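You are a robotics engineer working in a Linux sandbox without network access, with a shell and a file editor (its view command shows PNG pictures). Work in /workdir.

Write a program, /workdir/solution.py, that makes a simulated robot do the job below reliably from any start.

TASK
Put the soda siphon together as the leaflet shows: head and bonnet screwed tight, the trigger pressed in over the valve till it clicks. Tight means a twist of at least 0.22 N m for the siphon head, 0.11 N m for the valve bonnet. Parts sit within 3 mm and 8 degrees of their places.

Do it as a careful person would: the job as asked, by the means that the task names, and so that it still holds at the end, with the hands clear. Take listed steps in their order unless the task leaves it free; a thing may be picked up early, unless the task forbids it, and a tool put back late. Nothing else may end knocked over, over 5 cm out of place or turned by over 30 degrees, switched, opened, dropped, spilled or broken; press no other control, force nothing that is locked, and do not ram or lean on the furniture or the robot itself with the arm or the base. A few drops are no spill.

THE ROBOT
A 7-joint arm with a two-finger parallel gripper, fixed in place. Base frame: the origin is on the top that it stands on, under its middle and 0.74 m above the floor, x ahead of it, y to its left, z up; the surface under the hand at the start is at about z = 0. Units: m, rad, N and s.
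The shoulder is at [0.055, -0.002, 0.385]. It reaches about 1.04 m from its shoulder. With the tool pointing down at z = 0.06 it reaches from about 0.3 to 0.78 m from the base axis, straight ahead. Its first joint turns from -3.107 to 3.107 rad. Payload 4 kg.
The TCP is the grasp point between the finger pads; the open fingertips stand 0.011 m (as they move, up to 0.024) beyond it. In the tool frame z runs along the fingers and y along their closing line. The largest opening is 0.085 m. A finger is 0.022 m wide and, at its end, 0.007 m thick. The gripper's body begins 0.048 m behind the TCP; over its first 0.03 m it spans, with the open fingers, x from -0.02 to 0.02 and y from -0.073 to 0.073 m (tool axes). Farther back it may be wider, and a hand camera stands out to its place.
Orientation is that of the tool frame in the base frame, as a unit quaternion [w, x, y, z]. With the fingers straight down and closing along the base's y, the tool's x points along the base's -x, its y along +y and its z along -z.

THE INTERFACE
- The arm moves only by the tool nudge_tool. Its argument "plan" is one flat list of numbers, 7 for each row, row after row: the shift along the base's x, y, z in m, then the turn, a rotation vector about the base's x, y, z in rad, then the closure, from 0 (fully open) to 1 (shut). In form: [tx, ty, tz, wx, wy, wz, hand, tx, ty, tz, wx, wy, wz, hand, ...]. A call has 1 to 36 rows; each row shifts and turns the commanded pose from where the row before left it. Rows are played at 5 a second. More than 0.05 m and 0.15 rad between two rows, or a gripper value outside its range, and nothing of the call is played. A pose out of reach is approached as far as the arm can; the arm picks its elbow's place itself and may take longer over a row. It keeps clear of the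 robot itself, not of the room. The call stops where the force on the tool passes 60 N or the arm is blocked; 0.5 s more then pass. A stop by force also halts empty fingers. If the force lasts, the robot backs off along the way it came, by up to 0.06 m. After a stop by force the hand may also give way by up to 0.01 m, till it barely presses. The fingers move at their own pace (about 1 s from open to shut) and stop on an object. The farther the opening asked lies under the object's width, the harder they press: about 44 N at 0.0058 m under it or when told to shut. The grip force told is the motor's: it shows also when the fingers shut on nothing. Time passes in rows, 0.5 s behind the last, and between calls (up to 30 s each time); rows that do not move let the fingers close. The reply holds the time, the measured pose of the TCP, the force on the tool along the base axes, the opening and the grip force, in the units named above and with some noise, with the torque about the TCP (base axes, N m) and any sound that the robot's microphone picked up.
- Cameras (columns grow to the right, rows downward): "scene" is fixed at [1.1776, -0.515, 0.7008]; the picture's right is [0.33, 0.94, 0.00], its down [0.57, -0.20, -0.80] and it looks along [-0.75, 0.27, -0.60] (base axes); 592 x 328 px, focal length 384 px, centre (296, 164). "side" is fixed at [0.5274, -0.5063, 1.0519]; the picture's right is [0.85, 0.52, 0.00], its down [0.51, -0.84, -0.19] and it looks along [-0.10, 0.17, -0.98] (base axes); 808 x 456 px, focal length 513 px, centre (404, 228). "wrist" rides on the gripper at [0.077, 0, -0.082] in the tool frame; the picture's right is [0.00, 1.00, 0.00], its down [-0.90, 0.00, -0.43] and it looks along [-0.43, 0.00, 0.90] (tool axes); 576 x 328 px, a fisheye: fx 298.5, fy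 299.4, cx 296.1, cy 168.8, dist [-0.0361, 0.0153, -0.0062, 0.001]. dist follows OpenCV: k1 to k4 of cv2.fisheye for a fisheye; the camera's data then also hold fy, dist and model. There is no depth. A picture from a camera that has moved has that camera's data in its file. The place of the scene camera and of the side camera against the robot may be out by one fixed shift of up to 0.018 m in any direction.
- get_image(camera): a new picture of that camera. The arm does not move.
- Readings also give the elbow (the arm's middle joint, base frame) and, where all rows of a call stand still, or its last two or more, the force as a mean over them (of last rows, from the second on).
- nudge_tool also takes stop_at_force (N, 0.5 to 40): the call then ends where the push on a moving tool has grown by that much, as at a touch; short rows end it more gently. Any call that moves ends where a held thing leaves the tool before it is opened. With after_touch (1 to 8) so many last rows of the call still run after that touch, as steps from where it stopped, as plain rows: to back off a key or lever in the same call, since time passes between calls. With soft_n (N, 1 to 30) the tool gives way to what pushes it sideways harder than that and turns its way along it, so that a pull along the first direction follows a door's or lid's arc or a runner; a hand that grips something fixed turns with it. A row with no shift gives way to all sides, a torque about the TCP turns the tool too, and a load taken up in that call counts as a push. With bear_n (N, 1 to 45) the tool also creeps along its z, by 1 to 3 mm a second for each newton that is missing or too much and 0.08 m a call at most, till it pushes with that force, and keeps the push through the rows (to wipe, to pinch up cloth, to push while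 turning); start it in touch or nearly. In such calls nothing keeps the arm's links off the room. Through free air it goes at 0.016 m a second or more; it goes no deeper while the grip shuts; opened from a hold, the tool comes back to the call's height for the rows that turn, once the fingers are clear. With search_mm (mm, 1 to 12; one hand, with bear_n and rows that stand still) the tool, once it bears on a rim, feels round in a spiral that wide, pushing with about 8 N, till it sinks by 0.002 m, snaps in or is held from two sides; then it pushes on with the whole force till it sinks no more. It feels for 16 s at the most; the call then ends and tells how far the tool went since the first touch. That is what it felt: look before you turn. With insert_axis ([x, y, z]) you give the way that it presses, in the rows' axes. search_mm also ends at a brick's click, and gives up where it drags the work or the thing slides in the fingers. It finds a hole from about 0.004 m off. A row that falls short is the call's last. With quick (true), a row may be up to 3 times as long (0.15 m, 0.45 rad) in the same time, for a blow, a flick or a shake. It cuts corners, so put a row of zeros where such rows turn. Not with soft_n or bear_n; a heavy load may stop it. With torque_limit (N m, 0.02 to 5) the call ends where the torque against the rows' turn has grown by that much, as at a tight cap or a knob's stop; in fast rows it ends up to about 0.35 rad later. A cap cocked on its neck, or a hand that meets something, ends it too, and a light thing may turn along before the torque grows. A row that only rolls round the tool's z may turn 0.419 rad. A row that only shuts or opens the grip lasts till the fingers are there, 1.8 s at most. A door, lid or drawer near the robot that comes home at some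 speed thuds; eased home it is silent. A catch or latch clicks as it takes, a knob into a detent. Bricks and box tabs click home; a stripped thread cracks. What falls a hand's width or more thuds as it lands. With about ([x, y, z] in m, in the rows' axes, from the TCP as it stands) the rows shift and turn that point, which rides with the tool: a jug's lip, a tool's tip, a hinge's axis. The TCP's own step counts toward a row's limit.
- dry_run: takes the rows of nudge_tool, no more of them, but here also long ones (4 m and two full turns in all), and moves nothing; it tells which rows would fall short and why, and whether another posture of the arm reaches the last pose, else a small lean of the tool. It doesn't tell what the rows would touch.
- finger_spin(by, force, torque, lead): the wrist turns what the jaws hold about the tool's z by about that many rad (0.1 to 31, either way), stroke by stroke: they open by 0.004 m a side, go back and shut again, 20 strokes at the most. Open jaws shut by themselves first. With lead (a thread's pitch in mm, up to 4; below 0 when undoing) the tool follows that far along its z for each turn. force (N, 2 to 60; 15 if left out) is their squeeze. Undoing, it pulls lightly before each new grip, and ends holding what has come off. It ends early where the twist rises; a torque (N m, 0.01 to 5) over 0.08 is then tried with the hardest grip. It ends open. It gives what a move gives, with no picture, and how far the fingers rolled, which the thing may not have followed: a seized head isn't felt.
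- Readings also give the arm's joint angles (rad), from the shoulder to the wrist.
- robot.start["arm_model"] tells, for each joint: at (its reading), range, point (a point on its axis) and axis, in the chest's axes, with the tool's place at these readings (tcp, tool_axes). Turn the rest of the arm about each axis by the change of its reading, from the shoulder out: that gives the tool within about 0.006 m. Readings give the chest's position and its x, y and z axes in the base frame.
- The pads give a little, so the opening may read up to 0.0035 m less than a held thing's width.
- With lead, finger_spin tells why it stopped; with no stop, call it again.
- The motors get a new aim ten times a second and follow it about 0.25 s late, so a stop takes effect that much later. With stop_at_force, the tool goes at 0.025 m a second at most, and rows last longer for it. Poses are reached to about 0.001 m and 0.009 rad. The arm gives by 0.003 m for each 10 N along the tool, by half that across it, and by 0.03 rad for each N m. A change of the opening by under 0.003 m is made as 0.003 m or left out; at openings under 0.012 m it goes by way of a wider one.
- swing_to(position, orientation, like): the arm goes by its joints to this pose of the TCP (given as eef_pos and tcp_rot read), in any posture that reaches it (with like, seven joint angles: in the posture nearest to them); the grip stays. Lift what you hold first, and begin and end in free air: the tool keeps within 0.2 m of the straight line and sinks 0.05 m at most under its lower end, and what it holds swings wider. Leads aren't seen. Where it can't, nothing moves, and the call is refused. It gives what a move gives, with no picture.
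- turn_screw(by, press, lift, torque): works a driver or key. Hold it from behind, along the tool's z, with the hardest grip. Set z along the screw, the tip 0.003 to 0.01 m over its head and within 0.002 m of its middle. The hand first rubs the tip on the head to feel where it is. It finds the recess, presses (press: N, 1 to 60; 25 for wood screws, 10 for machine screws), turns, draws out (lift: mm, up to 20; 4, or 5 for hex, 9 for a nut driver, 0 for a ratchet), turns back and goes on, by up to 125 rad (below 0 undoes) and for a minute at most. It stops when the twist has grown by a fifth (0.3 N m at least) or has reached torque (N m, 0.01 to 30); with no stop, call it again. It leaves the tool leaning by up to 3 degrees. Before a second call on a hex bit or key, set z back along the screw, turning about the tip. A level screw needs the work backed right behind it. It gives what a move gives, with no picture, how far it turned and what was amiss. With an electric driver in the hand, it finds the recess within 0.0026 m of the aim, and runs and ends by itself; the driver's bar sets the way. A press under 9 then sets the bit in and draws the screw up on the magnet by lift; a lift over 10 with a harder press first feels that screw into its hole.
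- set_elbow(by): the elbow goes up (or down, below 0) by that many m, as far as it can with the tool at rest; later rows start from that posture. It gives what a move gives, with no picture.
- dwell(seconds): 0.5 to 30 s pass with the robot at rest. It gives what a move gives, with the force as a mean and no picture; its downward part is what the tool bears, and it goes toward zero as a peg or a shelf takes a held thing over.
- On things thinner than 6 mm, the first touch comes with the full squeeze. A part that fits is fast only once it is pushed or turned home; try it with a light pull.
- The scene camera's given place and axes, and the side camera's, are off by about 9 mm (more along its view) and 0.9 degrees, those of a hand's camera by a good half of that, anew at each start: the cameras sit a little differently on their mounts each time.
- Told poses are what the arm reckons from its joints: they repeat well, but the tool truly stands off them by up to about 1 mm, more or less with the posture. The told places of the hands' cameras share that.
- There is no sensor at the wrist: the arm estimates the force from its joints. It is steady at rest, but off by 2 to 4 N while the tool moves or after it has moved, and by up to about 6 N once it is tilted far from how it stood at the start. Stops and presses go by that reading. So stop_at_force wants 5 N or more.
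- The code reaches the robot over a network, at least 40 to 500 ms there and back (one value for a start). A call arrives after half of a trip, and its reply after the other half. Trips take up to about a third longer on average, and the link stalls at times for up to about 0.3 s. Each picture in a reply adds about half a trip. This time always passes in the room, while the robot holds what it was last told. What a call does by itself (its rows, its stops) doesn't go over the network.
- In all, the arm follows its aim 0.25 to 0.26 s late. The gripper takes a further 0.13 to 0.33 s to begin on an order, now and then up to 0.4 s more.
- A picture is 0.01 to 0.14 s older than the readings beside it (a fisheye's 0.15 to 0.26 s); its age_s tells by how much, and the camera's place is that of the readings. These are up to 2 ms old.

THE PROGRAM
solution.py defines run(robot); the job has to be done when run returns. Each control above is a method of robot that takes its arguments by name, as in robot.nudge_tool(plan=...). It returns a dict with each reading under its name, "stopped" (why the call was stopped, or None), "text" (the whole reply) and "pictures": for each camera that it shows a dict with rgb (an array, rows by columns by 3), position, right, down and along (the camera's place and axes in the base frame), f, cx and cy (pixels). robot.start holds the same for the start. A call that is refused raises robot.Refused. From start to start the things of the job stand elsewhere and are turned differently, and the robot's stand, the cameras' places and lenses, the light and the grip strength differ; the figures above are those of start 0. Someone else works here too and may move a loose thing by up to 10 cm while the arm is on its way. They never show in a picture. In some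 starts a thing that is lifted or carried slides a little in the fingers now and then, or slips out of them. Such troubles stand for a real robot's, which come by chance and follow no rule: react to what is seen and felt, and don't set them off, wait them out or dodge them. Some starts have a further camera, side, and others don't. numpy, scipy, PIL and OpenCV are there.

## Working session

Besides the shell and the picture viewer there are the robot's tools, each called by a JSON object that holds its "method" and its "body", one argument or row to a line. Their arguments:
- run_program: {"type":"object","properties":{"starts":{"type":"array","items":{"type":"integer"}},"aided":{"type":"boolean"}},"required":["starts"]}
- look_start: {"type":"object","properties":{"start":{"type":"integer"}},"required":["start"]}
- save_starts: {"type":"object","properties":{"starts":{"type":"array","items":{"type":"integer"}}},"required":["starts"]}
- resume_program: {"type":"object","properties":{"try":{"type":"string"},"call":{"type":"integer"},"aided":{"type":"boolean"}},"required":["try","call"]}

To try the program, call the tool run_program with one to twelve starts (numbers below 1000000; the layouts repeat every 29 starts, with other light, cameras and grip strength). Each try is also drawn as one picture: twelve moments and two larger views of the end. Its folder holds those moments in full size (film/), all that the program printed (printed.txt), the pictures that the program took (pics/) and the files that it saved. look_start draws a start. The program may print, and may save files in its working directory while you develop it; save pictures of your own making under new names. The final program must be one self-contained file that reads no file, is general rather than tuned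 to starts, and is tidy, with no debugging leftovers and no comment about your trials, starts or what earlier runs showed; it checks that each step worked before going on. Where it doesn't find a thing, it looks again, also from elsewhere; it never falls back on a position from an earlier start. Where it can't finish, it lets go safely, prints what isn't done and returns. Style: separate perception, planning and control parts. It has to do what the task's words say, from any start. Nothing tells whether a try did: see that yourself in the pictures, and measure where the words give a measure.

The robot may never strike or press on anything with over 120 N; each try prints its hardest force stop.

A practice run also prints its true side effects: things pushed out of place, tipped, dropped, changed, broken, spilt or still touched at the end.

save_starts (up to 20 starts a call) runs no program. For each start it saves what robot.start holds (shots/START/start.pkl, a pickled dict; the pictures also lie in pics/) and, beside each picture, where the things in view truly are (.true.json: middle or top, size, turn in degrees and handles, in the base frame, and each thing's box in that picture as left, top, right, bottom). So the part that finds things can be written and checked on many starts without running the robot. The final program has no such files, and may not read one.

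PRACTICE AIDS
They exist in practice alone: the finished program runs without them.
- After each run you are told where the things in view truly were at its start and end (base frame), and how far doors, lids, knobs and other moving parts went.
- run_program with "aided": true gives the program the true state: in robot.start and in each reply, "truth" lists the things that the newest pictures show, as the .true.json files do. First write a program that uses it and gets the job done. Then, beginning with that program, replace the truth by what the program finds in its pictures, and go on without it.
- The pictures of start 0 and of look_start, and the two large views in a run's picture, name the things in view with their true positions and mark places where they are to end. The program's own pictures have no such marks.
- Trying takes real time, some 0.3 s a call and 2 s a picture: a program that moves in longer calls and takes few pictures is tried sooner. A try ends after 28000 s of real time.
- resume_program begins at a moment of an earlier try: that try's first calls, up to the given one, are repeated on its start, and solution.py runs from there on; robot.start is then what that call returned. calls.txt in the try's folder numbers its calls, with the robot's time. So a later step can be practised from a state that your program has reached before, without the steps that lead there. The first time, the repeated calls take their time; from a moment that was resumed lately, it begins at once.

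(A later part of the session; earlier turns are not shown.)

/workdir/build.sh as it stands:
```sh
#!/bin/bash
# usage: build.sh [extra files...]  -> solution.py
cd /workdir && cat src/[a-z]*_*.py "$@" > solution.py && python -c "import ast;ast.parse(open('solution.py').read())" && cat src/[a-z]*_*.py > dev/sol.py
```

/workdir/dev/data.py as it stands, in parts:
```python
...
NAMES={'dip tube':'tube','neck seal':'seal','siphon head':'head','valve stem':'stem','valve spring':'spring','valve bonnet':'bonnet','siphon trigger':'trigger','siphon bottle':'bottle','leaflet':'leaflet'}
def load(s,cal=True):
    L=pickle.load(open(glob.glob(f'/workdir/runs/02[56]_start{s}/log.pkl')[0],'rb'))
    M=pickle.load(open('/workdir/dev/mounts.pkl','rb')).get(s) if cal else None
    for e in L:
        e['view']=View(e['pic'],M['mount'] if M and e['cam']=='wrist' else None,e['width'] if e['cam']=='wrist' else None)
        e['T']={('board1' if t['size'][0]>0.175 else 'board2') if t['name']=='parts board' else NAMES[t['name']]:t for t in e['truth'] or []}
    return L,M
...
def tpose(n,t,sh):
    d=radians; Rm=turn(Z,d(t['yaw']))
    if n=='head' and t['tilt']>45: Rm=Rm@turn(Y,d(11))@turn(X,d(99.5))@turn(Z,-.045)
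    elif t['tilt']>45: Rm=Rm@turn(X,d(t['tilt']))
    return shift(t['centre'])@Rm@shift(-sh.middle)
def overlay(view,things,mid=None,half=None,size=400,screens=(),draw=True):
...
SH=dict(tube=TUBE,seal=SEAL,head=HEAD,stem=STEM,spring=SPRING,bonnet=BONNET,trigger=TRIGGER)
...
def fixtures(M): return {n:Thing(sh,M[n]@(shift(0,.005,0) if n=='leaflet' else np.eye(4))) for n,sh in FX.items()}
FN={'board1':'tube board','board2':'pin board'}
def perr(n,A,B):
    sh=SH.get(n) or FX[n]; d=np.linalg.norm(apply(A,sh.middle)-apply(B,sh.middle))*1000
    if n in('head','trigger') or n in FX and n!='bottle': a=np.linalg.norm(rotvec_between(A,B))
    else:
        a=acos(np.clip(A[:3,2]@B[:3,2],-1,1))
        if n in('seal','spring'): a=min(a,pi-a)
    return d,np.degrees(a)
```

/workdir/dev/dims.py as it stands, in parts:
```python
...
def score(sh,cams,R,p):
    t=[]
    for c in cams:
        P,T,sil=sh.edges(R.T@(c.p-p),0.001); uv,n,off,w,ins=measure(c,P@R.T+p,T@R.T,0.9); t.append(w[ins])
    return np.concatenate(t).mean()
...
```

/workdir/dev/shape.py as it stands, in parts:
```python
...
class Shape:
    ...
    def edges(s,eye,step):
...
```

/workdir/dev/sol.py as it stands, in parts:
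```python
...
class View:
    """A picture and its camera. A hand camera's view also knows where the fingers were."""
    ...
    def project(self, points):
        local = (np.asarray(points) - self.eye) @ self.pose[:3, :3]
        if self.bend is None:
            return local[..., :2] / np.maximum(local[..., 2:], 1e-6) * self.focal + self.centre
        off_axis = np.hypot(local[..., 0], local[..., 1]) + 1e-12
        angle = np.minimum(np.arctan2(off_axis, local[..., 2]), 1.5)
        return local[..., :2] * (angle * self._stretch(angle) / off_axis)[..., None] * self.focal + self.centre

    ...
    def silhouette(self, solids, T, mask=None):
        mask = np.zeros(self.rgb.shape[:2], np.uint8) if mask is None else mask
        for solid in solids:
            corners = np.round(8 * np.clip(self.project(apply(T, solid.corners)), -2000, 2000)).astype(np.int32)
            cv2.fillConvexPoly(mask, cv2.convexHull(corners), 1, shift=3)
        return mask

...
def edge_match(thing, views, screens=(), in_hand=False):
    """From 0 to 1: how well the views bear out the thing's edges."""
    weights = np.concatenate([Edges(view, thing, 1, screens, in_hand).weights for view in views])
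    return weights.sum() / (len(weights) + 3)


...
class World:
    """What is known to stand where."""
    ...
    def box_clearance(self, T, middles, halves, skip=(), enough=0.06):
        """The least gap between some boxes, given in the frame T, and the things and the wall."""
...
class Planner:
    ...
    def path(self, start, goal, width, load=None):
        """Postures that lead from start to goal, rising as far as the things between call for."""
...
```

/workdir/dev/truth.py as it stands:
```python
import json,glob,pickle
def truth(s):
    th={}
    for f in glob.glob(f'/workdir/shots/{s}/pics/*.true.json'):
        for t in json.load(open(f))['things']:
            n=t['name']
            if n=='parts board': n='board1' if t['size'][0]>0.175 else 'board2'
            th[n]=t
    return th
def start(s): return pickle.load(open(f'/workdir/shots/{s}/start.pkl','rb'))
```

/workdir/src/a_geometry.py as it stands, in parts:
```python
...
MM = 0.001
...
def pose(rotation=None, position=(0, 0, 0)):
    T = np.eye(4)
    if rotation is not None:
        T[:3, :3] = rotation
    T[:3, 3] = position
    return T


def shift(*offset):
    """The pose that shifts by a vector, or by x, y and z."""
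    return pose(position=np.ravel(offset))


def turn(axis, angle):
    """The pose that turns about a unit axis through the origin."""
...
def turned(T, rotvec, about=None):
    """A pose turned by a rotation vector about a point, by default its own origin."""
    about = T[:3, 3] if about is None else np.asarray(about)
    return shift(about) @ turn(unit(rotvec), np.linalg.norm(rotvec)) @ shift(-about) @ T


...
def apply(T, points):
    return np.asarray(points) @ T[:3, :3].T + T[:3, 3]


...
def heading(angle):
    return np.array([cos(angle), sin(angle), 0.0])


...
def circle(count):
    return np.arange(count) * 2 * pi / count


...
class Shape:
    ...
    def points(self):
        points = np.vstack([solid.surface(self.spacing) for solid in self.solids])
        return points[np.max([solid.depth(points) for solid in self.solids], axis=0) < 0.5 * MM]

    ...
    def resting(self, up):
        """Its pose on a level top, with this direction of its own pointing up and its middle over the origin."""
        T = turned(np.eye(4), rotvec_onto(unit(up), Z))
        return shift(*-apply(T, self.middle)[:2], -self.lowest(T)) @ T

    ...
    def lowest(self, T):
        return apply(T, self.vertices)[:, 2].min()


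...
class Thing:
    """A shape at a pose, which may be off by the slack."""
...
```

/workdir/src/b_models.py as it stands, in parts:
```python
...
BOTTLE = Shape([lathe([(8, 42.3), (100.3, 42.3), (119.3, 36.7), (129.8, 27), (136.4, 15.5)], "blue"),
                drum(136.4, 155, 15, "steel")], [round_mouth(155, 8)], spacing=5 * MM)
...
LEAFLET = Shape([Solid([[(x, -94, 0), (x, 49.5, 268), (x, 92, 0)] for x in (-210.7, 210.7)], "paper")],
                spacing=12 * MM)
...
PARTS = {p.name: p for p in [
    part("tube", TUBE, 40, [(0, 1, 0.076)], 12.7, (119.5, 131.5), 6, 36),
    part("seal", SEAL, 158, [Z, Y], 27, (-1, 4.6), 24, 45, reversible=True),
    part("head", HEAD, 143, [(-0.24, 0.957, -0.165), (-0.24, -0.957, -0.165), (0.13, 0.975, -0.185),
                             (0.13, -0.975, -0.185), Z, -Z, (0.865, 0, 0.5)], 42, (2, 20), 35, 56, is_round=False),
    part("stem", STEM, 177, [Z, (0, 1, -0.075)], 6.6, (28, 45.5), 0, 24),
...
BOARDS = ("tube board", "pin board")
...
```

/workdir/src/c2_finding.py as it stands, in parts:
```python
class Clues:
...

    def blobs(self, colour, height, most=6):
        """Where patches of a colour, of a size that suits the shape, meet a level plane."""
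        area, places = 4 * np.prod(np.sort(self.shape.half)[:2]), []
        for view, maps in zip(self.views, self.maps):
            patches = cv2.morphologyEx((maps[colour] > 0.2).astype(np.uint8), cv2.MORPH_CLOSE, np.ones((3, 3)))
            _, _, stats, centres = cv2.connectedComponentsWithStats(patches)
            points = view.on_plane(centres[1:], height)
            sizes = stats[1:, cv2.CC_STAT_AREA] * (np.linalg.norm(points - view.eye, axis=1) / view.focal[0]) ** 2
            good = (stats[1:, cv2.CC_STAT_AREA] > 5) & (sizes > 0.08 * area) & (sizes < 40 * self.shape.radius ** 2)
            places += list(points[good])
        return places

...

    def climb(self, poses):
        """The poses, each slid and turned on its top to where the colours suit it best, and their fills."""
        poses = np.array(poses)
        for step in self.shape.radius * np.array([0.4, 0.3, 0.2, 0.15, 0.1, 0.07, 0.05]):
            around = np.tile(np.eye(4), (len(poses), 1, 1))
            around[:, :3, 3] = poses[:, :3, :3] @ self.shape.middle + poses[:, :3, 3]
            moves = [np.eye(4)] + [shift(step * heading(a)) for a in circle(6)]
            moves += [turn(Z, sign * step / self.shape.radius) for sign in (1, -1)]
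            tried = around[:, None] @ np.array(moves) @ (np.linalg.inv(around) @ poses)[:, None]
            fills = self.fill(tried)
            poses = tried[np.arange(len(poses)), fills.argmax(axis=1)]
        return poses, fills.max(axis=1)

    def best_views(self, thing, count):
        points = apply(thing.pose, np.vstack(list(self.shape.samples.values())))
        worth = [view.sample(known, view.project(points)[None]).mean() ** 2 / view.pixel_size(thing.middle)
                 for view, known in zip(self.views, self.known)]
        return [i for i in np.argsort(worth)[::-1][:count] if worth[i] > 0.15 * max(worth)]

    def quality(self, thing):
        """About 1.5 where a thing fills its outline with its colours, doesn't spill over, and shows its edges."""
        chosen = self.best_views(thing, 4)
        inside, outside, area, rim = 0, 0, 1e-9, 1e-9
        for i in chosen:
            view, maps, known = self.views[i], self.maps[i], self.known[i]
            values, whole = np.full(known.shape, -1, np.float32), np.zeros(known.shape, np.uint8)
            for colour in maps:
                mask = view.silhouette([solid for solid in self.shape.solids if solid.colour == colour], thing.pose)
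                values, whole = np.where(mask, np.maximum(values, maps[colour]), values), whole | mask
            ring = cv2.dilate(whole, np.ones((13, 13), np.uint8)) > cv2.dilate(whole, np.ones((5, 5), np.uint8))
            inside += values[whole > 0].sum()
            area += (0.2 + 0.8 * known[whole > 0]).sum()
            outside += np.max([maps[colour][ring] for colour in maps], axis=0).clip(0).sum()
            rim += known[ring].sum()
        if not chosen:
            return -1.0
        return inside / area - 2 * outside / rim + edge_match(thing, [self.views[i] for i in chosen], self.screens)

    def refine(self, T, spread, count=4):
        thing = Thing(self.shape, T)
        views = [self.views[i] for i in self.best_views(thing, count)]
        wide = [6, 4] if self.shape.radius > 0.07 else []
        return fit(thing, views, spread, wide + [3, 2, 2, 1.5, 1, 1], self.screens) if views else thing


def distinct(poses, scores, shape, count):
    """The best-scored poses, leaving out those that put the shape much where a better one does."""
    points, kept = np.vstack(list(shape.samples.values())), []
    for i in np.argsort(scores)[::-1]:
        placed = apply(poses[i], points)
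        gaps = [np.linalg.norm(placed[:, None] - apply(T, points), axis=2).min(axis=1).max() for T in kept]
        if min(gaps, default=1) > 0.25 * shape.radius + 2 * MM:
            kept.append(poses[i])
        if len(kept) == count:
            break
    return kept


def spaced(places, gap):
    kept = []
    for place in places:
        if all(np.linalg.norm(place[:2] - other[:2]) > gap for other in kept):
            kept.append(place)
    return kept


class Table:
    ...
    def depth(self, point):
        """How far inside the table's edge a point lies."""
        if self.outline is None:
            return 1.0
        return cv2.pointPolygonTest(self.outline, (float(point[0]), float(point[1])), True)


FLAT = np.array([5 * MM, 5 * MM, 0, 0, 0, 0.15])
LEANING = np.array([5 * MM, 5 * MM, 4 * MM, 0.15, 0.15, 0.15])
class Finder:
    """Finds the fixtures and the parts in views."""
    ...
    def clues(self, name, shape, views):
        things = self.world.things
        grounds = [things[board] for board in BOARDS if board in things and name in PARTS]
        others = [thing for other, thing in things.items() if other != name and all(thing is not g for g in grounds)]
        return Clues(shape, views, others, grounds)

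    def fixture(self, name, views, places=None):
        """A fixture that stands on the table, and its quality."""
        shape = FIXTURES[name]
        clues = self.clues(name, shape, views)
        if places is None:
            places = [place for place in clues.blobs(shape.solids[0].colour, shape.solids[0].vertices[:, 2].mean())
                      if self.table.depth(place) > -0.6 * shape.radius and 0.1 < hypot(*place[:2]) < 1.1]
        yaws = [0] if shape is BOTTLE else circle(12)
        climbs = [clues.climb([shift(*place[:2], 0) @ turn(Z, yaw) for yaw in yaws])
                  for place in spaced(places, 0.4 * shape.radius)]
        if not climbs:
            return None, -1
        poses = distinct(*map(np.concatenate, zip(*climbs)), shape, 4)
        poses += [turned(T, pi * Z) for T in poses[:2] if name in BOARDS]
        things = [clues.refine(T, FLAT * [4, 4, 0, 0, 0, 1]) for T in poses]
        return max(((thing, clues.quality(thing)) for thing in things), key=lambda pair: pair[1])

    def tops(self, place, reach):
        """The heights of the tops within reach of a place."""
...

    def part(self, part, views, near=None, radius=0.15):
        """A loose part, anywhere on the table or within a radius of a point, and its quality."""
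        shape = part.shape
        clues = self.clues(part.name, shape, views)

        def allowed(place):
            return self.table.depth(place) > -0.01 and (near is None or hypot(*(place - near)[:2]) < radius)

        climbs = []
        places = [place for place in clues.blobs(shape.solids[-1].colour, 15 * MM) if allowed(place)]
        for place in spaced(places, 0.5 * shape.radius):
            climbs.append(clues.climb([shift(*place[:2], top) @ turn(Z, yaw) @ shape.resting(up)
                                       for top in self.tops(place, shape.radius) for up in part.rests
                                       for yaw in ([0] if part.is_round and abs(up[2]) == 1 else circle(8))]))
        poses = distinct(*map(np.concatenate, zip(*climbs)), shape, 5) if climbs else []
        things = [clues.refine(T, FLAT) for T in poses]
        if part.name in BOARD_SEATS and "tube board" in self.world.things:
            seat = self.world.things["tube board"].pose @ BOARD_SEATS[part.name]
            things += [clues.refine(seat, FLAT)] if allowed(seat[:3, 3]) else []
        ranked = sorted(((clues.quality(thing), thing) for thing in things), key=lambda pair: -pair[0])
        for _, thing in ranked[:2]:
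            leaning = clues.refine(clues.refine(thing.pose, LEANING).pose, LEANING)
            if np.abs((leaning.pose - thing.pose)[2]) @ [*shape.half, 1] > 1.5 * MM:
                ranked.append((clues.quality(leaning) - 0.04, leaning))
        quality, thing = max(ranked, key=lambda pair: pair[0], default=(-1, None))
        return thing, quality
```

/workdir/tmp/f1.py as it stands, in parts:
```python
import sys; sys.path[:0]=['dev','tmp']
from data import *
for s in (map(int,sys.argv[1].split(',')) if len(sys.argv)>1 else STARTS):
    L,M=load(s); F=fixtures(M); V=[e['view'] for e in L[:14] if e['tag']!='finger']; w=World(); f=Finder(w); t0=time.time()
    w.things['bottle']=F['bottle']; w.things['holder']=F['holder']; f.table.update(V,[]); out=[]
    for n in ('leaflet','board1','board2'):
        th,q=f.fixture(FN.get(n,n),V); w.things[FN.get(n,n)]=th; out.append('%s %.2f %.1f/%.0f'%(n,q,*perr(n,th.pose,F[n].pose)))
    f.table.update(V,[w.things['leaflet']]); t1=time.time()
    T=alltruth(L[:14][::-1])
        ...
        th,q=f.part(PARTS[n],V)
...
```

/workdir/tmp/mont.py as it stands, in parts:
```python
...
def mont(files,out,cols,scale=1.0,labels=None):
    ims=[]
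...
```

View /workdir/tmp/m1.png

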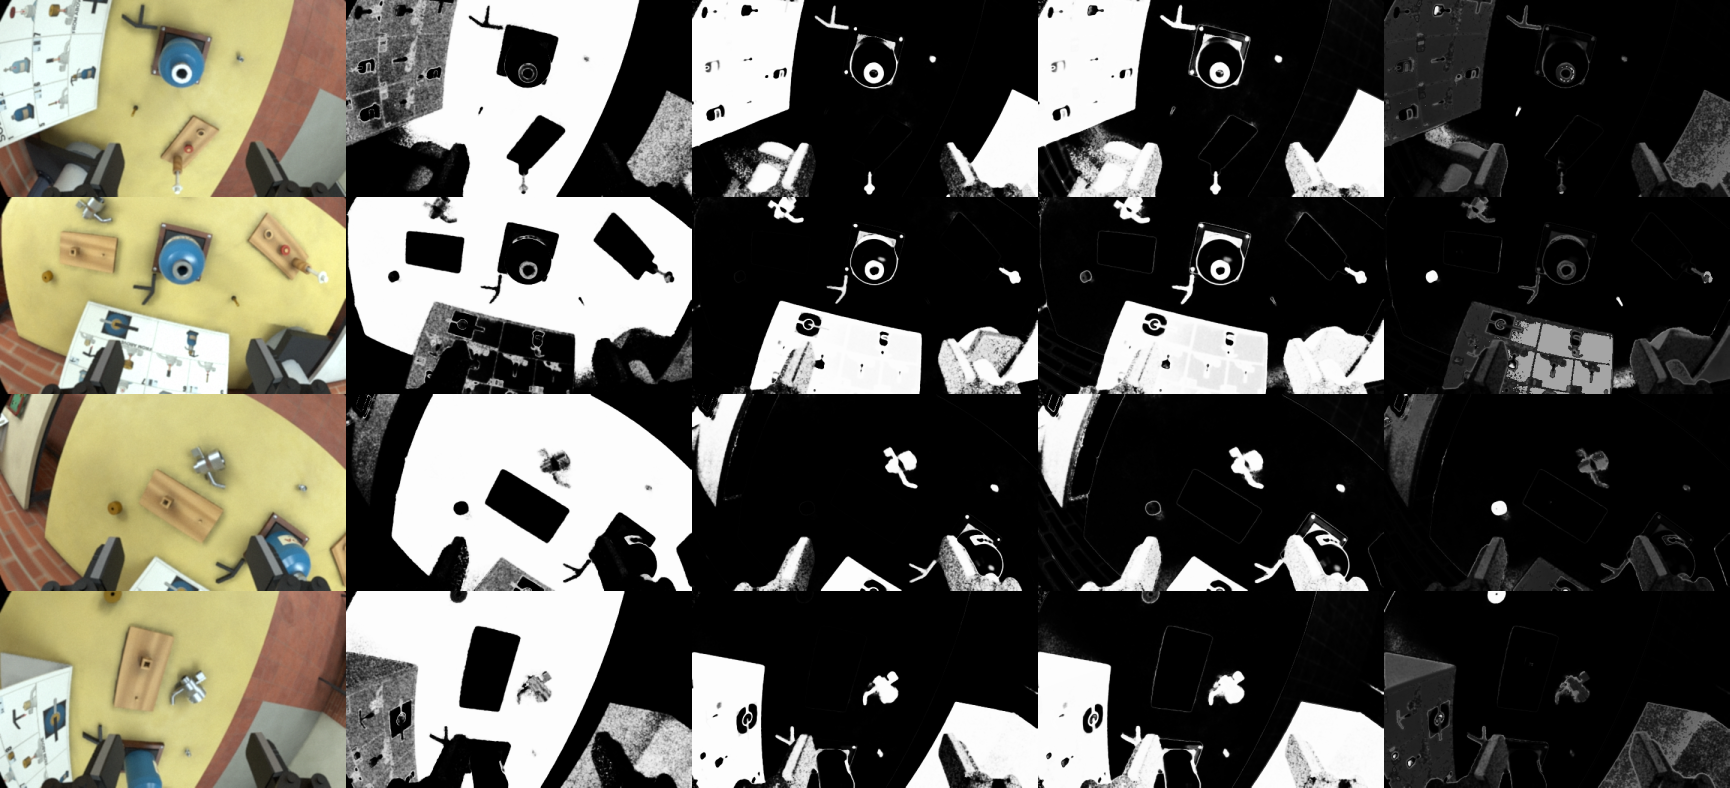

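```bash
cd /workdir; python - <<'E'
s=open('src/c2_finding.py').read()
a=s.index('    def climb(self, poses):'); b=s.index('    def best_views')
s=s[:a]+'''    def cover(self, poses):
        """For each of an array of poses, how much of the shape's colour its outlines take in, and how little else."""
        solid, total = self.shape.solids[0], np.zeros(poses.shape[:-2])
        corners = solid.corners @ np.swapaxes(poses[..., :3, :3], -1, -2) + poses[..., None, :3, 3]
        for view, maps in zip(self.views, self.maps):
            small = cv2.resize(maps[solid.colour], None, fx=0.25, fy=0.25, interpolation=cv2.INTER_AREA)
            pixels = np.clip(view.project(corners) / 4, -500, 500).astype(np.int32)
            for index in np.ndindex(total.shape):
                mask = cv2.fillConvexPoly(np.zeros(small.shape, np.uint8), cv2.convexHull(pixels[index]), 1)
                total[index] += np.vdot(small, mask)
        return total

    def climb(self, poses, score):
        """The poses, each slid and turned on its top to where it scores best, and their scores."""
        poses = np.array(poses)
        for step in self.shape.radius * np.array([0.4, 0.3, 0.2, 0.15, 0.1, 0.07, 0.05, 0.03]):
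            around = np.tile(np.eye(4), (len(poses), 1, 1))
            around[:, :3, 3] = poses[:, :3, :3] @ self.shape.middle + poses[:, :3, 3]
            moves = [np.eye(4)] + [shift(step * heading(a)) for a in circle(6)]
            moves += [turn(Z, sign * step / self.shape.radius) for sign in (1, -1)]
            tried = around[:, None] @ np.array(moves) @ (np.linalg.inv(around) @ poses)[:, None]
            scores = score(tried)
            poses = tried[np.arange(len(poses)), scores.argmax(axis=1)]
        return poses, scores.max(axis=1)

'''+s[b:]
a=s.index('    def quality(self, thing):'); b=s.index('    def refine(')
s=s[:a]+'''    def colour_match(self, thing):
        """Near 1 where a thing fills its outline with its colours, and they don't spill over it."""
        inside, outside, area, rim = 0, 0, 1, 1
        for i in self.best_views(thing, 4):
            view, maps, known = self.views[i], self.maps[i], self.known[i]
            values, whole = np.full(known.shape, -1, np.float32), np.zeros(known.shape, np.uint8)
            for colour in maps:
                mask = view.silhouette([solid for solid in self.shape.solids if solid.colour == colour], thing.pose)
                values, whole = np.where(mask, np.maximum(values, maps[colour]), values), whole | mask
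            ring = cv2.dilate(whole, np.ones((13, 13), np.uint8)) > cv2.dilate(whole, np.ones((5, 5), np.uint8))
            inside += values[whole > 0].sum()
            area += (0.2 + 0.8 * known[whole > 0]).sum()
            outside += np.max([maps[colour][ring] for colour in maps], axis=0).clip(0).sum()
            rim += known[ring].sum()
        return inside / area - 2 * outside / rim

    def quality(self, thing):
        """Well over 1 for a thing that is truly there, by its colours and its edges."""
        views = [self.views[i] for i in self.best_views(thing, 4)]
        return self.colour_match(thing) + edge_match(thing, views, self.screens) if views else -1.0

    def shortlist(self, seeds, count):
        """The likeliest poses, from lists of first guesses, one list for each place."""
        climbs = [self.climb(poses, self.fill) for poses in seeds]
        matches = [self.colour_match(Thing(self.shape, poses[fills.argmax()])) for poses, fills in climbs]
        return [T for i in np.argsort(matches)[::-1][:3] if matches[i] > max(matches) - 0.35
                for T in distinct(*climbs[i], self.shape, count)]

'''+s[b:]
a=s.index('        yaws = [0] if shape is BOTTLE'); b=s.index('        poses += [turned(T, pi * Z)')
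s=s[:a]+'''        yaws = [0] if shape is BOTTLE else circle(12)
        poses = clues.shortlist([[shift(*place[:2], 0) @ turn(Z, yaw) for yaw in yaws]
                                 for place in spaced(places, 0.4 * shape.radius)], 2)
        if not poses:
            return None, -1
        if shape is LEAFLET:
            poses = distinct(*clues.climb([turned(poses[0], yaw * Z) for yaw in yaws], clues.cover), shape, 2)
'''+s[b:]
s=s.replace("for T in poses[:2] if name in BOARDS]","for T in poses if name in BOARDS]")
a=s.index('        climbs = []\n'); b=s.index('        things = [clues.refine(T, FLAT) for T in poses]')
s=s[:a]+'''        places = [place for place in clues.blobs(shape.solids[-1].colour, 15 * MM) if allowed(place)]
        poses = clues.shortlist([[shift(*place[:2], top) @ turn(Z, yaw) @ shape.resting(up)
                                  for top in self.tops(place, shape.radius) for up in part.rests
                                  for yaw in ([0] if part.is_round and abs(up[2]) == 1 else circle(8))]
                                 for place in spaced(places, 0.5 * shape.radius)], 4)
'''+s[b:]
s=s.replace("def blobs(self, colour, height, most=6):","def blobs(self, colour, height):")
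s=s.replace("        for _, thing in ranked[:2]:","        for _, thing in ranked[:2]:")
open('src/c2_finding.py','w').write(s)
E
./build.sh; export OMP_NUM_THREADS=1; (python tmp/f1.py 0,1,2,3,4,5,6 > tmp/a.txt & python tmp/f1.py 7,8,9,12,14,16,19 > tmp/b.txt; wait); cat tmp/a.txt tmp/b.txt
```

```text
0 leaflet 0.02 862.8/5 | board1 1.38 0.3/0 | board2 1.49 0.6/0 | tube 1.08 0.8/0 | head 1.25 0.8/1 | trig 1.37 2.0/0 | bonn 1.38 2.4/178 | seal 1.25 0.9/0 | stem 0.98 0.9/0 | spri 1.28 0.6/0 4 10
1 leaflet 1.01 1054.5/88 | board1 1.47 0.2/0 | board2 1.45 0.8/0 | tube 1.00 1.2/0 | head 1.27 1.6/1 | trig 0.87 693.7/109 | bonn 1.46 2.1/0 | seal 1.33 2.0/0 | stem 1.37 1.9/1 | spri 1.35 0.8/0 4 10
2 leaflet 0.46 1012.0/90 | board1 1.45 0.4/0 | board2 1.57 0.1/0 | tube 0.96 1.8/0 | head 1.06 1.4/1 | trig 1.55 1.5/0 | bonn 1.29 0.5/180 | seal 1.30 1.5/0 | stem 0.95 1.3/0 | spri 1.47 1.2/7 3 9
3 leaflet -0.17 852.8/3 | board1 1.46 0.2/0 | board2 1.58 0.6/0 | tube 1.17 0.8/0 | head 1.24 1.3/0 | trig 1.56 1.3/0 | bonn 1.11 1.3/180 | seal 1.36 1.4/0 | stem 1.37 0.7/0 | spri 1.31 0.4/0 4 10
4 leaflet -0.05 880.3/15 | board1 1.45 0.1/0 | board2 1.54 0.1/0 | tube 1.01 0.4/0 | head 1.18 1.0/1 | trig 1.44 1.7/0 | bonn 1.07 0.8/0 | seal 1.27 0.9/0 | stem 1.17 0.3/0 | spri 1.42 0.9/0 3 10
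5 leaflet 0.70 883.4/0 | board1 1.41 0.2/0 | board2 1.49 0.4/0 | tube 1.16 0.8/0 | head 1.27 1.5/1 | trig 1.29 0.8/0 | bonn 1.44 0.6/0 | seal 1.32 1.5/0 | stem 1.28 0.5/0 | spri 1.30 0.4/0 5 9
6 leaflet 1.47 1.3/0 | board1 1.19 519.3/179 | board2 1.09 508.3/1 | tube 0.62 736.0/86 | head 1.27 0.8/1 | trig 1.50 1.4/0 | bonn 1.63 0.6/0 | seal 0.62 499.4/90 | stem 1.13 0.6/0 | spri 1.34 0.9/0 4 8
7 leaflet 1.05 918.3/98 | board1 1.44 0.4/0 | board2 1.57 0.0/0 | tube 1.10 0.3/0 | head 1.28 1.5/0 | trig 1.45 0.8/0 | bonn 1.41 1.3/0 | seal 1.24 0.9/0 | stem 0.70 0.8/0 | spri 1.32 0.9/0 3 11
8 leaflet 1.21 930.8/179 | board1 1.46 0.5/0 | board2 1.59 0.1/0 | tube 1.20 0.4/0 | head 1.13 1.2/4 | trig 1.45 2.2/0 | bonn 1.50 0.3/0 | seal 1.35 0.8/0 | stem 1.02 0.3/0 | spri 1.47 0.4/0 3 8
9 leaflet -0.58 937.4/39 | board1 1.39 0.4/0 | board2 1.49 0.3/0 | tube 1.02 0.6/0 | head 1.18 0.7/1 | trig 1.39 2.5/0 | bonn 1.48 0.7/0 | seal 1.23 1.2/0 | stem 0.72 0.3/0 | spri 1.35 0.9/0 4 10
12 leaflet 0.70 1054.0/72 | board1 1.47 0.2/0 | board2 1.52 0.3/0 | tube 1.08 0.6/0 | head 1.26 1.1/1 | trig 1.46 1.3/0 | bonn 1.20 0.4/180 | seal 1.31 1.3/0 | stem 1.20 0.4/0 | spri 1.37 0.9/0 4 11
14 leaflet 0.34 881.3/17 | board1 1.46 0.1/0 | board2 1.36 0.2/0 | tube 0.97 0.7/0 | head 1.13 0.8/1 | trig 1.23 1.3/2 | bonn 1.55 0.7/0 | seal 1.30 1.0/0 | stem 1.01 0.6/0 | spri 1.34 0.4/0 4 11
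16 leaflet 1.15 808.8/88 | board1 1.45 0.4/0 | board2 1.57 0.4/0 | tube 0.96 1.8/0 | head 1.19 1.7/2 | trig 0.96 6.0/14 | bonn 1.36 0.8/0 | seal 1.33 1.7/0 | stem 1.16 0.8/0 | spri 1.53 0.9/0 4 10
19 leaflet 0.78 931.2/175 | board1 1.43 0.1/0 | board2 1.53 0.5/0 | tube 1.11 0.9/0 | head 1.29 1.7/0 | trig 1.47 1.0/0 | bonn 1.23 1.2/0 | seal 1.28 1.3/0 | stem 1.11 1.6/0 | spri 1.37 1.1/0 4 9
```

```bash
cd /workdir; python - <<'E'
s=open('src/c2_finding.py').read()
a=s.index('        if places is None:'); b=s.index('        poses += [turned(T, pi * Z)')
s=s[:a]+'''        if places is None:
            places = [place for place in clues.blobs(shape.solids[0].colour, shape.solids[0].vertices[:, 2].mean())
                      if self.table.depth(place) > 0 and 0.1 < hypot(*place[:2]) < 1.1]
        seeds = [[shift(*place[:2], 0) @ turn(Z, yaw) for yaw in ([0] if shape is BOTTLE else circle(8))]
                 for place in spaced(places, 0.5 * shape.radius)]
        poses = clues.shortlist(seeds, 2, clues.cover if shape is LEAFLET else clues.fill)
'''+s[b:]
s=s.replace("key=lambda pair: pair[1])","key=lambda pair: pair[1],\n                   default=(None, -1))")
s=s.replace("def shortlist(self, seeds, count):","def shortlist(self, seeds, count, score):").replace("self.climb(poses, self.fill) for","self.climb(poses, score) for").replace("0.5 * shape.radius)], 4)","0.5 * shape.radius)], 4, clues.fill)")
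open('src/c2_finding.py','w').write(s)
s=open('tmp/f1.py').read()
s=s.replace("    for n in ('leaflet','board1','board2'):\n","    for n in ('leaflet','board2','board1'):\n")
open('tmp/f1.py','w').write(s)
E
cat > tmp/par.sh <<'E'
#!/bin/bash
export OMP_NUM_THREADS=1; cd /workdir; s=$1; shift; (python $s 0,1,2,3,4,5,6 "$@" > tmp/a.txt 2>&1 & python $s 7,8,9,12,14,16,19 "$@" > tmp/b.txt 2>&1; wait); cat tmp/a.txt tmp/b.txt
E
chmod +x tmp/par.sh; ./build.sh; tmp/par.sh tmp/f1.py
```

```text
0 leaflet 1.52 1.6/0 | board2 1.49 0.6/0 | board1 1.38 0.3/0 | tube 1.08 0.8/0 | head 1.25 0.8/1 | trig 1.37 2.0/0 | bonn 1.38 2.4/178 | seal 1.25 0.9/0 | stem 0.98 0.9/0 | spri 1.28 0.6/0 4 8
1 leaflet 1.50 1.0/0 | board2 1.45 0.8/0 | board1 1.47 0.2/0 | tube 1.00 1.2/0 | head 1.27 1.6/1 | trig 0.87 693.7/109 | bonn 1.46 2.1/0 | seal 1.33 2.0/0 | stem 1.37 1.9/1 | spri 1.35 0.8/0 4 8
2 leaflet 1.16 6.7/1 | board2 1.57 0.1/0 | board1 1.45 0.4/0 | tube 0.95 1.8/0 | head 1.06 1.4/1 | trig 1.55 1.5/0 | bonn 1.29 0.5/180 | seal 1.30 1.5/0 | stem 0.95 1.3/0 | spri 1.47 1.2/7 4 8
3 leaflet 1.48 0.7/0 | board2 1.58 0.6/0 | board1 1.46 0.2/0 | tube 1.18 0.7/0 | head 1.24 1.3/0 | trig 1.56 1.3/0 | bonn 1.11 1.3/180 | seal 1.36 1.4/0 | stem 1.37 0.7/0 | spri 1.31 0.4/0 3 8
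4 leaflet 1.53 0.4/0 | board2 1.54 0.1/0 | board1 1.45 0.1/0 | tube 1.02 0.4/0 | head 1.18 1.0/1 | trig 1.44 1.7/0 | bonn 1.07 0.8/0 | seal 1.27 0.9/0 | stem 1.17 0.3/0 | spri 1.42 0.9/0 3 8
5 leaflet 1.25 2.0/0 | board2 1.48 0.4/0 | board1 1.41 0.2/0 | tube 1.16 0.8/0 | head 1.27 1.5/1 | trig 1.29 0.8/0 | bonn 1.44 0.6/0 | seal 1.32 1.5/0 | stem 1.28 0.5/0 | spri 1.30 0.4/0 4 8
6 leaflet 1.47 1.3/0 | board2 1.51 0.1/0 | board1 1.47 0.6/0 | tube 1.00 0.7/0 | head 1.27 0.8/1 | trig 1.50 1.4/0 | bonn 1.63 0.6/0 | seal 1.27 0.7/0 | stem 1.13 0.6/0 | spri 1.34 0.9/0 3 7
7 leaflet 1.43 1.0/0 | board2 1.57 0.0/0 | board1 1.44 0.4/0 | tube 1.11 0.3/0 | head 1.28 1.5/0 | trig 1.45 0.8/0 | bonn 1.41 1.3/0 | seal 1.24 0.9/0 | stem 0.69 0.8/0 | spri 1.32 0.9/0 3 9
8 leaflet 1.23 4.3/2 | board2 1.59 0.1/0 | board1 1.46 0.5/0 | tube 1.20 0.4/0 | head 1.13 1.2/4 | trig 1.45 2.2/0 | bonn 1.50 0.3/0 | seal 1.35 0.8/0 | stem 1.02 0.3/0 | spri 1.47 0.4/0 3 9
9 leaflet 1.55 0.3/0 | board2 1.49 0.3/0 | board1 1.39 0.4/0 | tube 1.02 0.6/0 | head 1.18 0.7/1 | trig 1.39 2.5/0 | bonn 1.48 0.7/0 | seal 1.23 1.2/0 | stem 0.72 0.3/0 | spri 1.35 0.9/0 3 8
12 leaflet 1.43 0.8/0 | board2 1.52 0.3/0 | board1 1.47 0.2/0 | tube 1.08 0.6/0 | head 1.26 1.1/1 | trig 1.46 1.3/0 | bonn 1.20 0.4/180 | seal 1.31 1.3/0 | stem 1.20 0.4/0 | spri 1.37 0.9/0 3 8
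14 leaflet 1.61 1.0/0 | board2 1.36 0.2/0 | board1 1.46 0.1/0 | tube 0.97 0.7/0 | head 1.13 0.8/1 | trig 1.23 1.3/2 | bonn 1.55 0.7/0 | seal 1.30 1.0/0 | stem 1.01 0.6/0 | spri 1.34 0.4/0 4 9
16 leaflet 1.26 3.3/1 | board2 1.56 0.4/0 | board1 1.45 0.4/0 | tube 1.16 0.8/3 | head 1.19 1.7/2 | trig 0.96 6.0/14 | bonn 1.36 0.8/0 | seal 1.32 1.7/0 | stem 1.16 0.8/0 | spri 1.53 0.9/0 3 8
19 leaflet 1.23 2.8/1 | board2 1.53 0.4/0 | board1 1.43 0.1/0 | tube 1.11 0.9/0 | head 1.29 1.7/0 | trig 1.47 1.0/0 | bonn 1.23 1.2/0 | seal 1.28 1.3/0 | stem 1.11 1.6/0 | spri 1.37 1.1/0 3 7
```

```bash
cd /workdir; python - <<'E'
s=open('src/c2_finding.py').read()
a=s.index('    def climb(self, poses, score):'); b=s.index('    def best_views')
s=s[:a]+'''    def climb(self, poses, score, leaning=False):
        """The poses, each slid and turned on its top to where it scores best, and their scores."""
        poses, radius = np.array(poses), self.shape.radius
        for step in radius * np.array([0.4, 0.3, 0.2, 0.15, 0.1, 0.07, 0.05, 0.03] if not leaning else
                                      [0.2, 0.2, 0.15, 0.15, 0.1, 0.1, 0.07, 0.07, 0.05, 0.05, 0.03, 0.03]):
            around = np.tile(np.eye(4), (len(poses), 1, 1))
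            around[:, :3, 3] = poses[:, :3, :3] @ self.shape.middle + poses[:, :3, 3]
            moves = [np.eye(4)] + [shift(step * heading(a)) for a in circle(6)]
            moves += [turn(Z, sign * step / radius) for sign in (1, -1)]
            if leaning:
                moves += [shift(0, 0, sign * step / 2) for sign in (1, -1)]
                moves += [turn(heading(a), step / radius) for a in circle(6)]
            tried = around[:, None] @ np.array(moves) @ (np.linalg.inv(around) @ poses)[:, None]
            scores = score(tried)
            poses = tried[np.arange(len(poses)), scores.argmax(axis=1)]
        return poses, scores.max(axis=1)

'''+s[b:]
a=s.index('        for _, thing in ranked[:2]:'); b=s.index('        quality, thing = max(ranked')
s=s[:a]+'''        for _, thing in ranked[:3]:
            if self.may_lean(part.name, thing):
                for T in (thing.pose, clues.climb([thing.pose], clues.fill, leaning=True)[0][0]):
                    leaning = clues.refine(clues.refine(T, LEANING).pose, LEANING)
                    if np.abs((leaning.pose - thing.pose)[2]) @ [*shape.half, 1] > 2 * MM:
                        ranked.append((clues.quality(leaning) - 0.05, leaning))
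'''+s[b:]
s=s.replace('''    def part(self, part, views''','''    def may_lean(self, name, thing):
        """Whether something stands near enough for the thing to lean on it."""
        box = thing.pose @ shift(thing.shape.middle)
        return self.world.box_clearance(box, np.zeros((1, 3)), thing.shape.half[None], skip=(name,)) < 6 * MM

    def part(self, part, views''')
open('src/c2_finding.py','w').write(s)
E
cat > tmp/f3.py <<'E'
import sys; sys.path[:0]=['dev','tmp']
from data import *
ims=[]
for s in map(int,sys.argv[1].split(',')):
    L,M=load(s); F=fixtures(M); w=World(); f=Finder(w); out=[]; t0=time.time()
    for n,t in F.items(): w.things[FN.get(n,n)]=t
    for n in (sys.argv[2].split(',') if len(sys.argv)>2 else ('tube','head','trigger','bonnet','seal','stem','spring')):
        E=[e for e in L if NAMES.get(e['tag'])==n and n in e['T']]
        if len(E)<2 or E[0]['T'][n]['centre']!=E[1]['T'][n]['centre']: out.append(n[:4]+' moved'); continue
        P=tpose(n,E[-1]['T'][n],SH[n]); th,q=f.part(PARTS[n],[e['view'] for e in E],P[:3,3])
        out.append('%s %.2f %.1f/%.0f'%(n[:4],q,*perr(n,th.pose,P)) if th else n+' none')
        if th: ims+=[overlay(e['view'],[th],size=290,half=1.3*SH[n].radius) for e in E]
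    print(s,' | '.join(out),round(time.time()-t0),flush=True)
mont(ims,'tmp/m1.png',6)
E
./build.sh; tmp/par.sh tmp/f3.py; OMP_NUM_THREADS=1 python tmp/f3.py 1,14,16 trigger,bonnet,stem
```

```text
0 tube 1.28 0.5/0 | head 0.95 1.2/1 | trig 1.33 2.2/0 | bonn 1.33 0.5/180 | seal 1.26 0.7/0 | stem 1.39 0.3/0 | spri 1.44 0.5/0 3
1 tube 1.37 0.6/0 | head 1.30 1.3/1 | trig 1.22 1.7/2 | bonn 1.64 1.6/0 | seal 1.33 1.3/0 | stem 1.21 1.5/1 | spri 1.48 1.2/0 3
2 tube 1.32 1.3/0 | head 1.07 1.0/1 | trig 0.72 5.9/180 | bonn 1.57 0.3/0 | seal 1.23 1.2/0 | stem 1.42 0.4/0 | spri 1.48 0.5/0 3
3 tube 1.34 0.4/0 | head 1.11 0.8/1 | trig 1.64 1.6/0 | bonn 1.17 0.9/180 | seal 1.31 1.1/0 | stem 1.50 0.8/0 | spri moved 3
4 tube 1.28 0.8/0 | head 1.07 0.7/0 | trig 1.45 2.2/0 | bonn 1.17 0.7/180 | seal 1.29 0.8/0 | stem 1.49 0.4/0 | spri 1.53 0.4/0 2
5 tube 1.42 0.5/0 | head 1.00 1.5/1 | trig 1.30 1.1/0 | bonn 1.54 0.2/0 | seal 1.16 1.3/0 | stem 1.41 0.3/0 | spri 1.42 0.8/0 3
6 tube 1.18 0.6/0 | head 1.18 0.9/0 | trig 1.40 1.6/0 | bonn 1.40 0.4/180 | seal 1.28 0.9/0 | stem 1.25 0.4/0 | spri 1.41 0.7/0 2
7 tube 1.09 0.5/0 | head 1.07 1.6/1 | trig 1.40 1.2/1 | bonn 1.30 1.3/180 | seal 1.30 0.7/0 | stem 1.12 0.3/0 | spri 1.35 1.4/0 3
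8 tube 1.34 0.3/0 | head 1.26 0.7/0 | trig 1.45 2.1/0 | bonn 1.39 0.4/180 | seal 1.32 0.8/0 | stem 1.24 0.3/0 | spri 1.54 0.5/0 2
9 tube 1.37 0.6/0 | head 1.13 0.7/1 | trig 1.42 2.4/0 | bonn 1.55 0.5/0 | seal 1.24 0.8/0 | stem 1.41 0.6/0 | spri 1.40 0.5/0 2
12 tube 1.12 0.8/0 | head 0.96 0.8/1 | trig 1.51 1.2/0 | bonn 1.40 0.4/0 | seal 1.27 1.4/0 | stem 1.45 0.3/0 | spri 1.43 0.6/0 2
14 tube 1.21 0.6/0 | head 1.08 0.9/1 | trig 1.27 0.3/2 | bonn 1.40 0.4/0 | seal 1.28 1.0/0 | stem 1.38 0.4/0 | spri 1.55 0.6/0 2
16 tube 1.29 1.1/0 | head 1.18 1.6/0 | trig 1.32 2.1/13 | bonn 1.56 0.8/0 | seal 1.29 1.1/0 | stem 1.51 0.5/0 | spri 1.43 1.3/0 2
19 tube 1.28 1.2/0 | head 1.14 1.2/0 | trig 1.40 0.7/0 | bonn 1.57 1.1/0 | seal 1.27 1.0/0 | stem 1.46 1.6/0 | spri 1.41 0.6/0 2
1 trig 1.22 1.7/2 | bonn 1.64 1.6/0 | stem 1.21 1.5/1 1
14 trig 1.27 0.3/2 | bonn 1.40 0.4/0 | stem 1.38 0.4/0 1
16 trig 1.32 2.1/13 | bonn 1.56 0.8/0 | stem 1.51 0.5/0 1
```

View /workdir/tmp/m1.png

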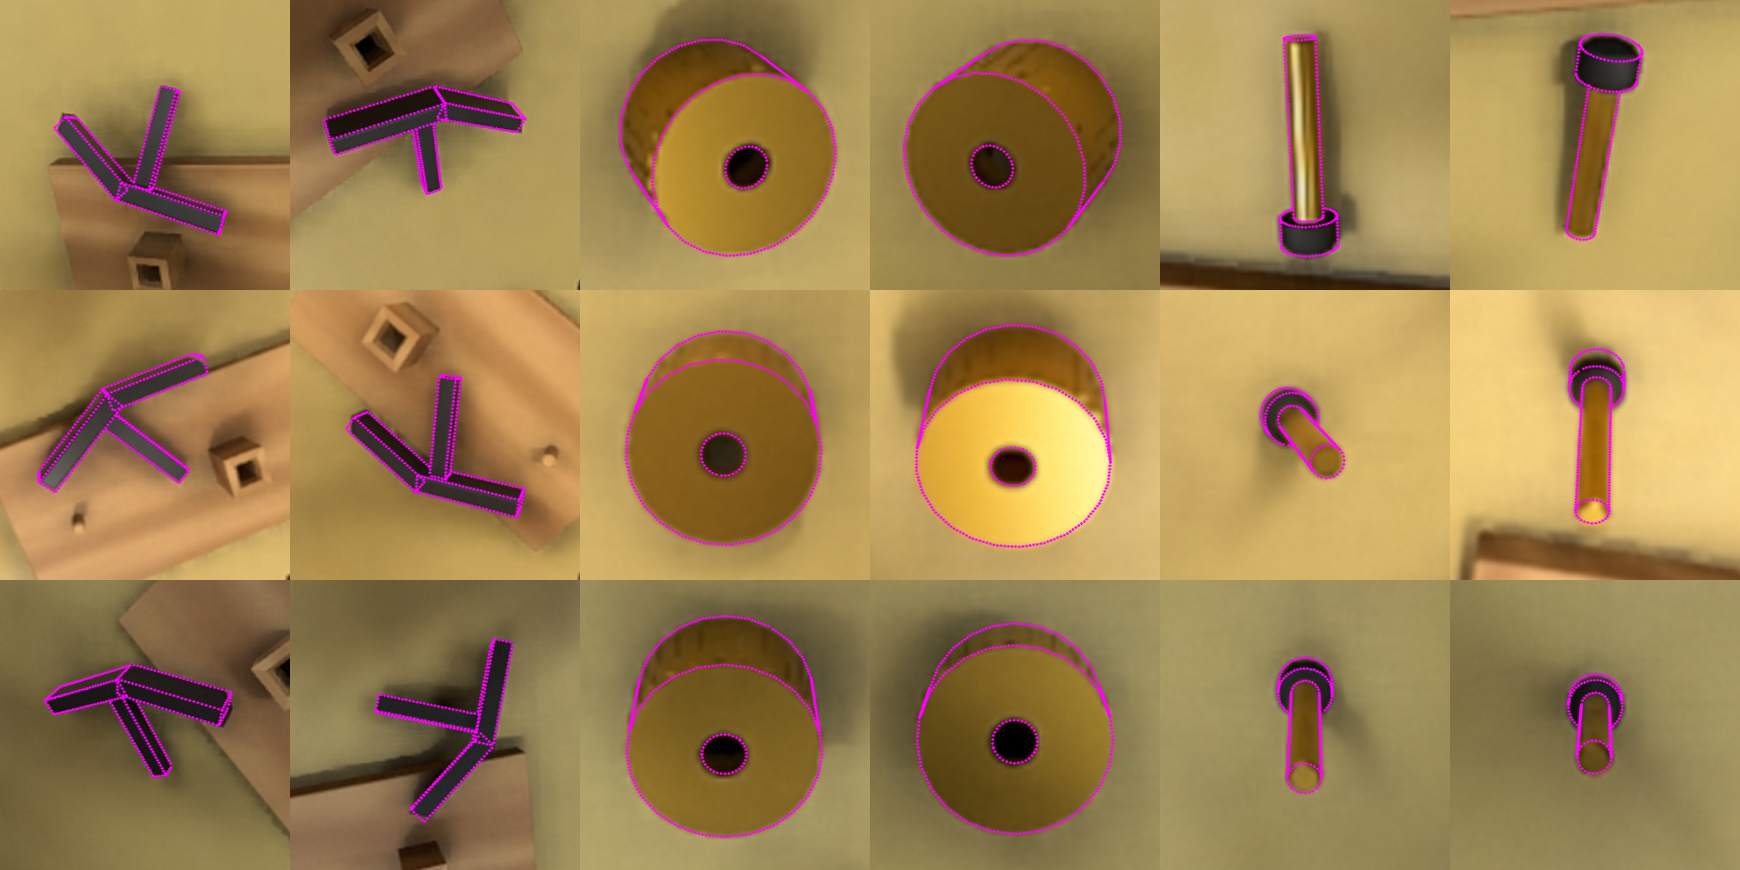

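```bash
cd /workdir; python - <<'E'
s=open('src/c2_finding.py').read()
s=s.replace("""        gaps = [np.linalg.norm(placed[:, None] - apply(T, points), axis=2).min(axis=1).max() for T in kept]
""","""        gaps = [np.linalg.norm(placed[:, None] - apply(T, points), axis=2).min(axis=1).max() for T in kept
                if T[2, :3] @ poses[i][2, :3] > 0.5]
""")
s=s.replace("abs(up[2]) == 1 else circle(8))]","abs(up[2]) == 1 else circle(12))]").replace("0.5 * shape.radius)], 4, clues.fill)","0.5 * shape.radius)], 5, clues.fill)")
open('src/c2_finding.py','w').write(s)
s=open('src/a_geometry.py').read()
s=s.replace("its middle over the origin","its bulk over the origin").replace("shift(*-apply(T, self.middle)[:2], -self.lowest(T)) @ T","shift(*-apply(T, self.points.mean(axis=0))[:2], -self.lowest(T)) @ T")
open('src/a_geometry.py','w').write(s)
E
./build.sh; tmp/par.sh tmp/f3.py trigger,bonnet,head
cat > tmp/f4.py <<'E'
import sys; sys.path[:0]=['dev','tmp']
from data import *
B=json.load(open('dev/bottles.json'))
for s in range(29):
    st=TR.start(s); out=[]; t0=time.time()
    for n,p in st['pictures'].items():
        v=View(p,None,st['width'] if n=='wrist' else None); w=World(); w.things={}; th,q=Finder(w).fixture('bottle',[v])
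        out.append(f"{n} {q:.2f} {np.linalg.norm(th.pose[:2,3]-B[str(s)][:2])*1000:.0f}" if th else n+' -')
    print(s,' | '.join(out),round(time.time()-t0,1))
E
OMP_NUM_THREADS=1 python tmp/f4.py
```

```text
0 trig 1.33 2.3/0 | bonn 1.46 0.5/0 | head 0.96 1.2/1 2
1 trig 1.22 1.7/2 | bonn 1.64 1.6/0 | head 1.28 1.4/0 2
2 trig 1.51 1.0/0 | bonn 1.57 0.3/0 | head 1.16 0.9/0 2
3 trig 1.64 1.6/0 | bonn 1.36 0.9/0 | head 1.11 0.8/1 2
4 trig 1.45 2.2/0 | bonn 1.35 0.7/0 | head 1.08 0.7/0 1
5 trig 1.30 1.2/0 | bonn 1.54 0.2/0 | head 1.00 1.5/1 2
6 trig 1.40 1.6/0 | bonn 1.57 0.3/0 | head 1.19 0.9/0 1
7 trig 1.40 1.2/1 | bonn 1.47 1.3/0 | head 1.07 1.6/1 1
8 trig 1.45 2.1/0 | bonn 1.59 0.4/0 | head 1.26 0.7/0 1
9 trig 1.42 2.4/0 | bonn 1.54 0.5/0 | head 1.13 0.7/1 1
12 trig 1.51 1.2/0 | bonn 1.40 0.4/0 | head 0.94 0.7/1 1
14 trig 1.27 0.3/1 | bonn 1.41 0.4/0 | head 1.14 0.8/0 1
16 trig 1.32 2.1/13 | bonn 1.56 0.8/0 | head 1.19 1.6/0 1
19 trig 1.41 0.7/0 | bonn 1.57 1.1/0 | head 1.14 1.2/0 1
0 scene 1.49 50 | wrist 0.81 13 | side 1.40 13 0.3
1 scene 1.19 21 | wrist 1.44 1 | side 1.39 13 0.3
2 scene 1.21 25 | wrist 1.33 3 | side 1.46 17 0.3
3 scene 1.33 10 | wrist -0.04 22 | side 1.47 12 0.3
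4 scene 1.33 16 | wrist 1.24 2 | side 1.32 9 0.3
5 scene 1.31 10 | wrist -0.37 23 | side 1.41 8 0.3
6 scene 1.22 17 | wrist 0.76 11 | side 1.38 5 0.3
7 scene 1.28 9 | wrist 0.85 13 | side -0.09 33 0.3
8 scene 1.02 18 | wrist 1.17 5 | side 0.22 23 0.3
9 scene 1.31 19 | wrist 1.25 8 | side 1.41 8 0.3
10 scene 1.35 7 | wrist 1.43 1 | side 1.42 8 0.3
11 scene 1.29 11 | wrist 1.08 13 | side -1.16 52 0.3
12 scene 1.43 14 | wrist 1.15 6 | side 1.40 6 0.3
13 scene 1.44 19 | wrist 1.31 4 | side 1.34 25 0.3
14 scene 1.45 17 | wrist 1.15 11 | side 0.98 21 0.3
15 scene 1.48 4 | wrist 1.29 11 | side 1.34 4 0.2
16 scene 0.86 7 | wrist 0.22 43 | side 1.36 10 0.3
17 scene 1.36 6 | wrist 0.91 8 | side 1.43 12 0.3
18 scene 0.70 21 | wrist 1.51 4 | side 1.36 6 0.3
19 scene 0.82 16 | wrist 1.37 1 | side 0.84 12 0.3
20 scene 1.38 22 | wrist 1.12 7 | side 1.45 9 0.3
21 scene 0.89 24 | wrist 1.07 2 | side 0.63 19 0.3
22 scene 0.77 10 | wrist 1.36 4 | side 1.48 15 0.3
23 scene 1.35 7 | wrist 1.42 4 | side 1.52 5 0.2
24 scene 1.28 16 | wrist - | side 1.47 4 0.2
25 scene 1.08 23 | wrist 1.07 3 | side 1.31 16 0.3
26 scene 1.38 5 | wrist 1.29 10 | side 1.41 16 0.3
27 scene 1.27 21 | wrist 1.01 1 | side 0.72 15 0.3
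28 scene 1.23 17 | wrist 1.31 2 | side 1.44 8 0.3
```

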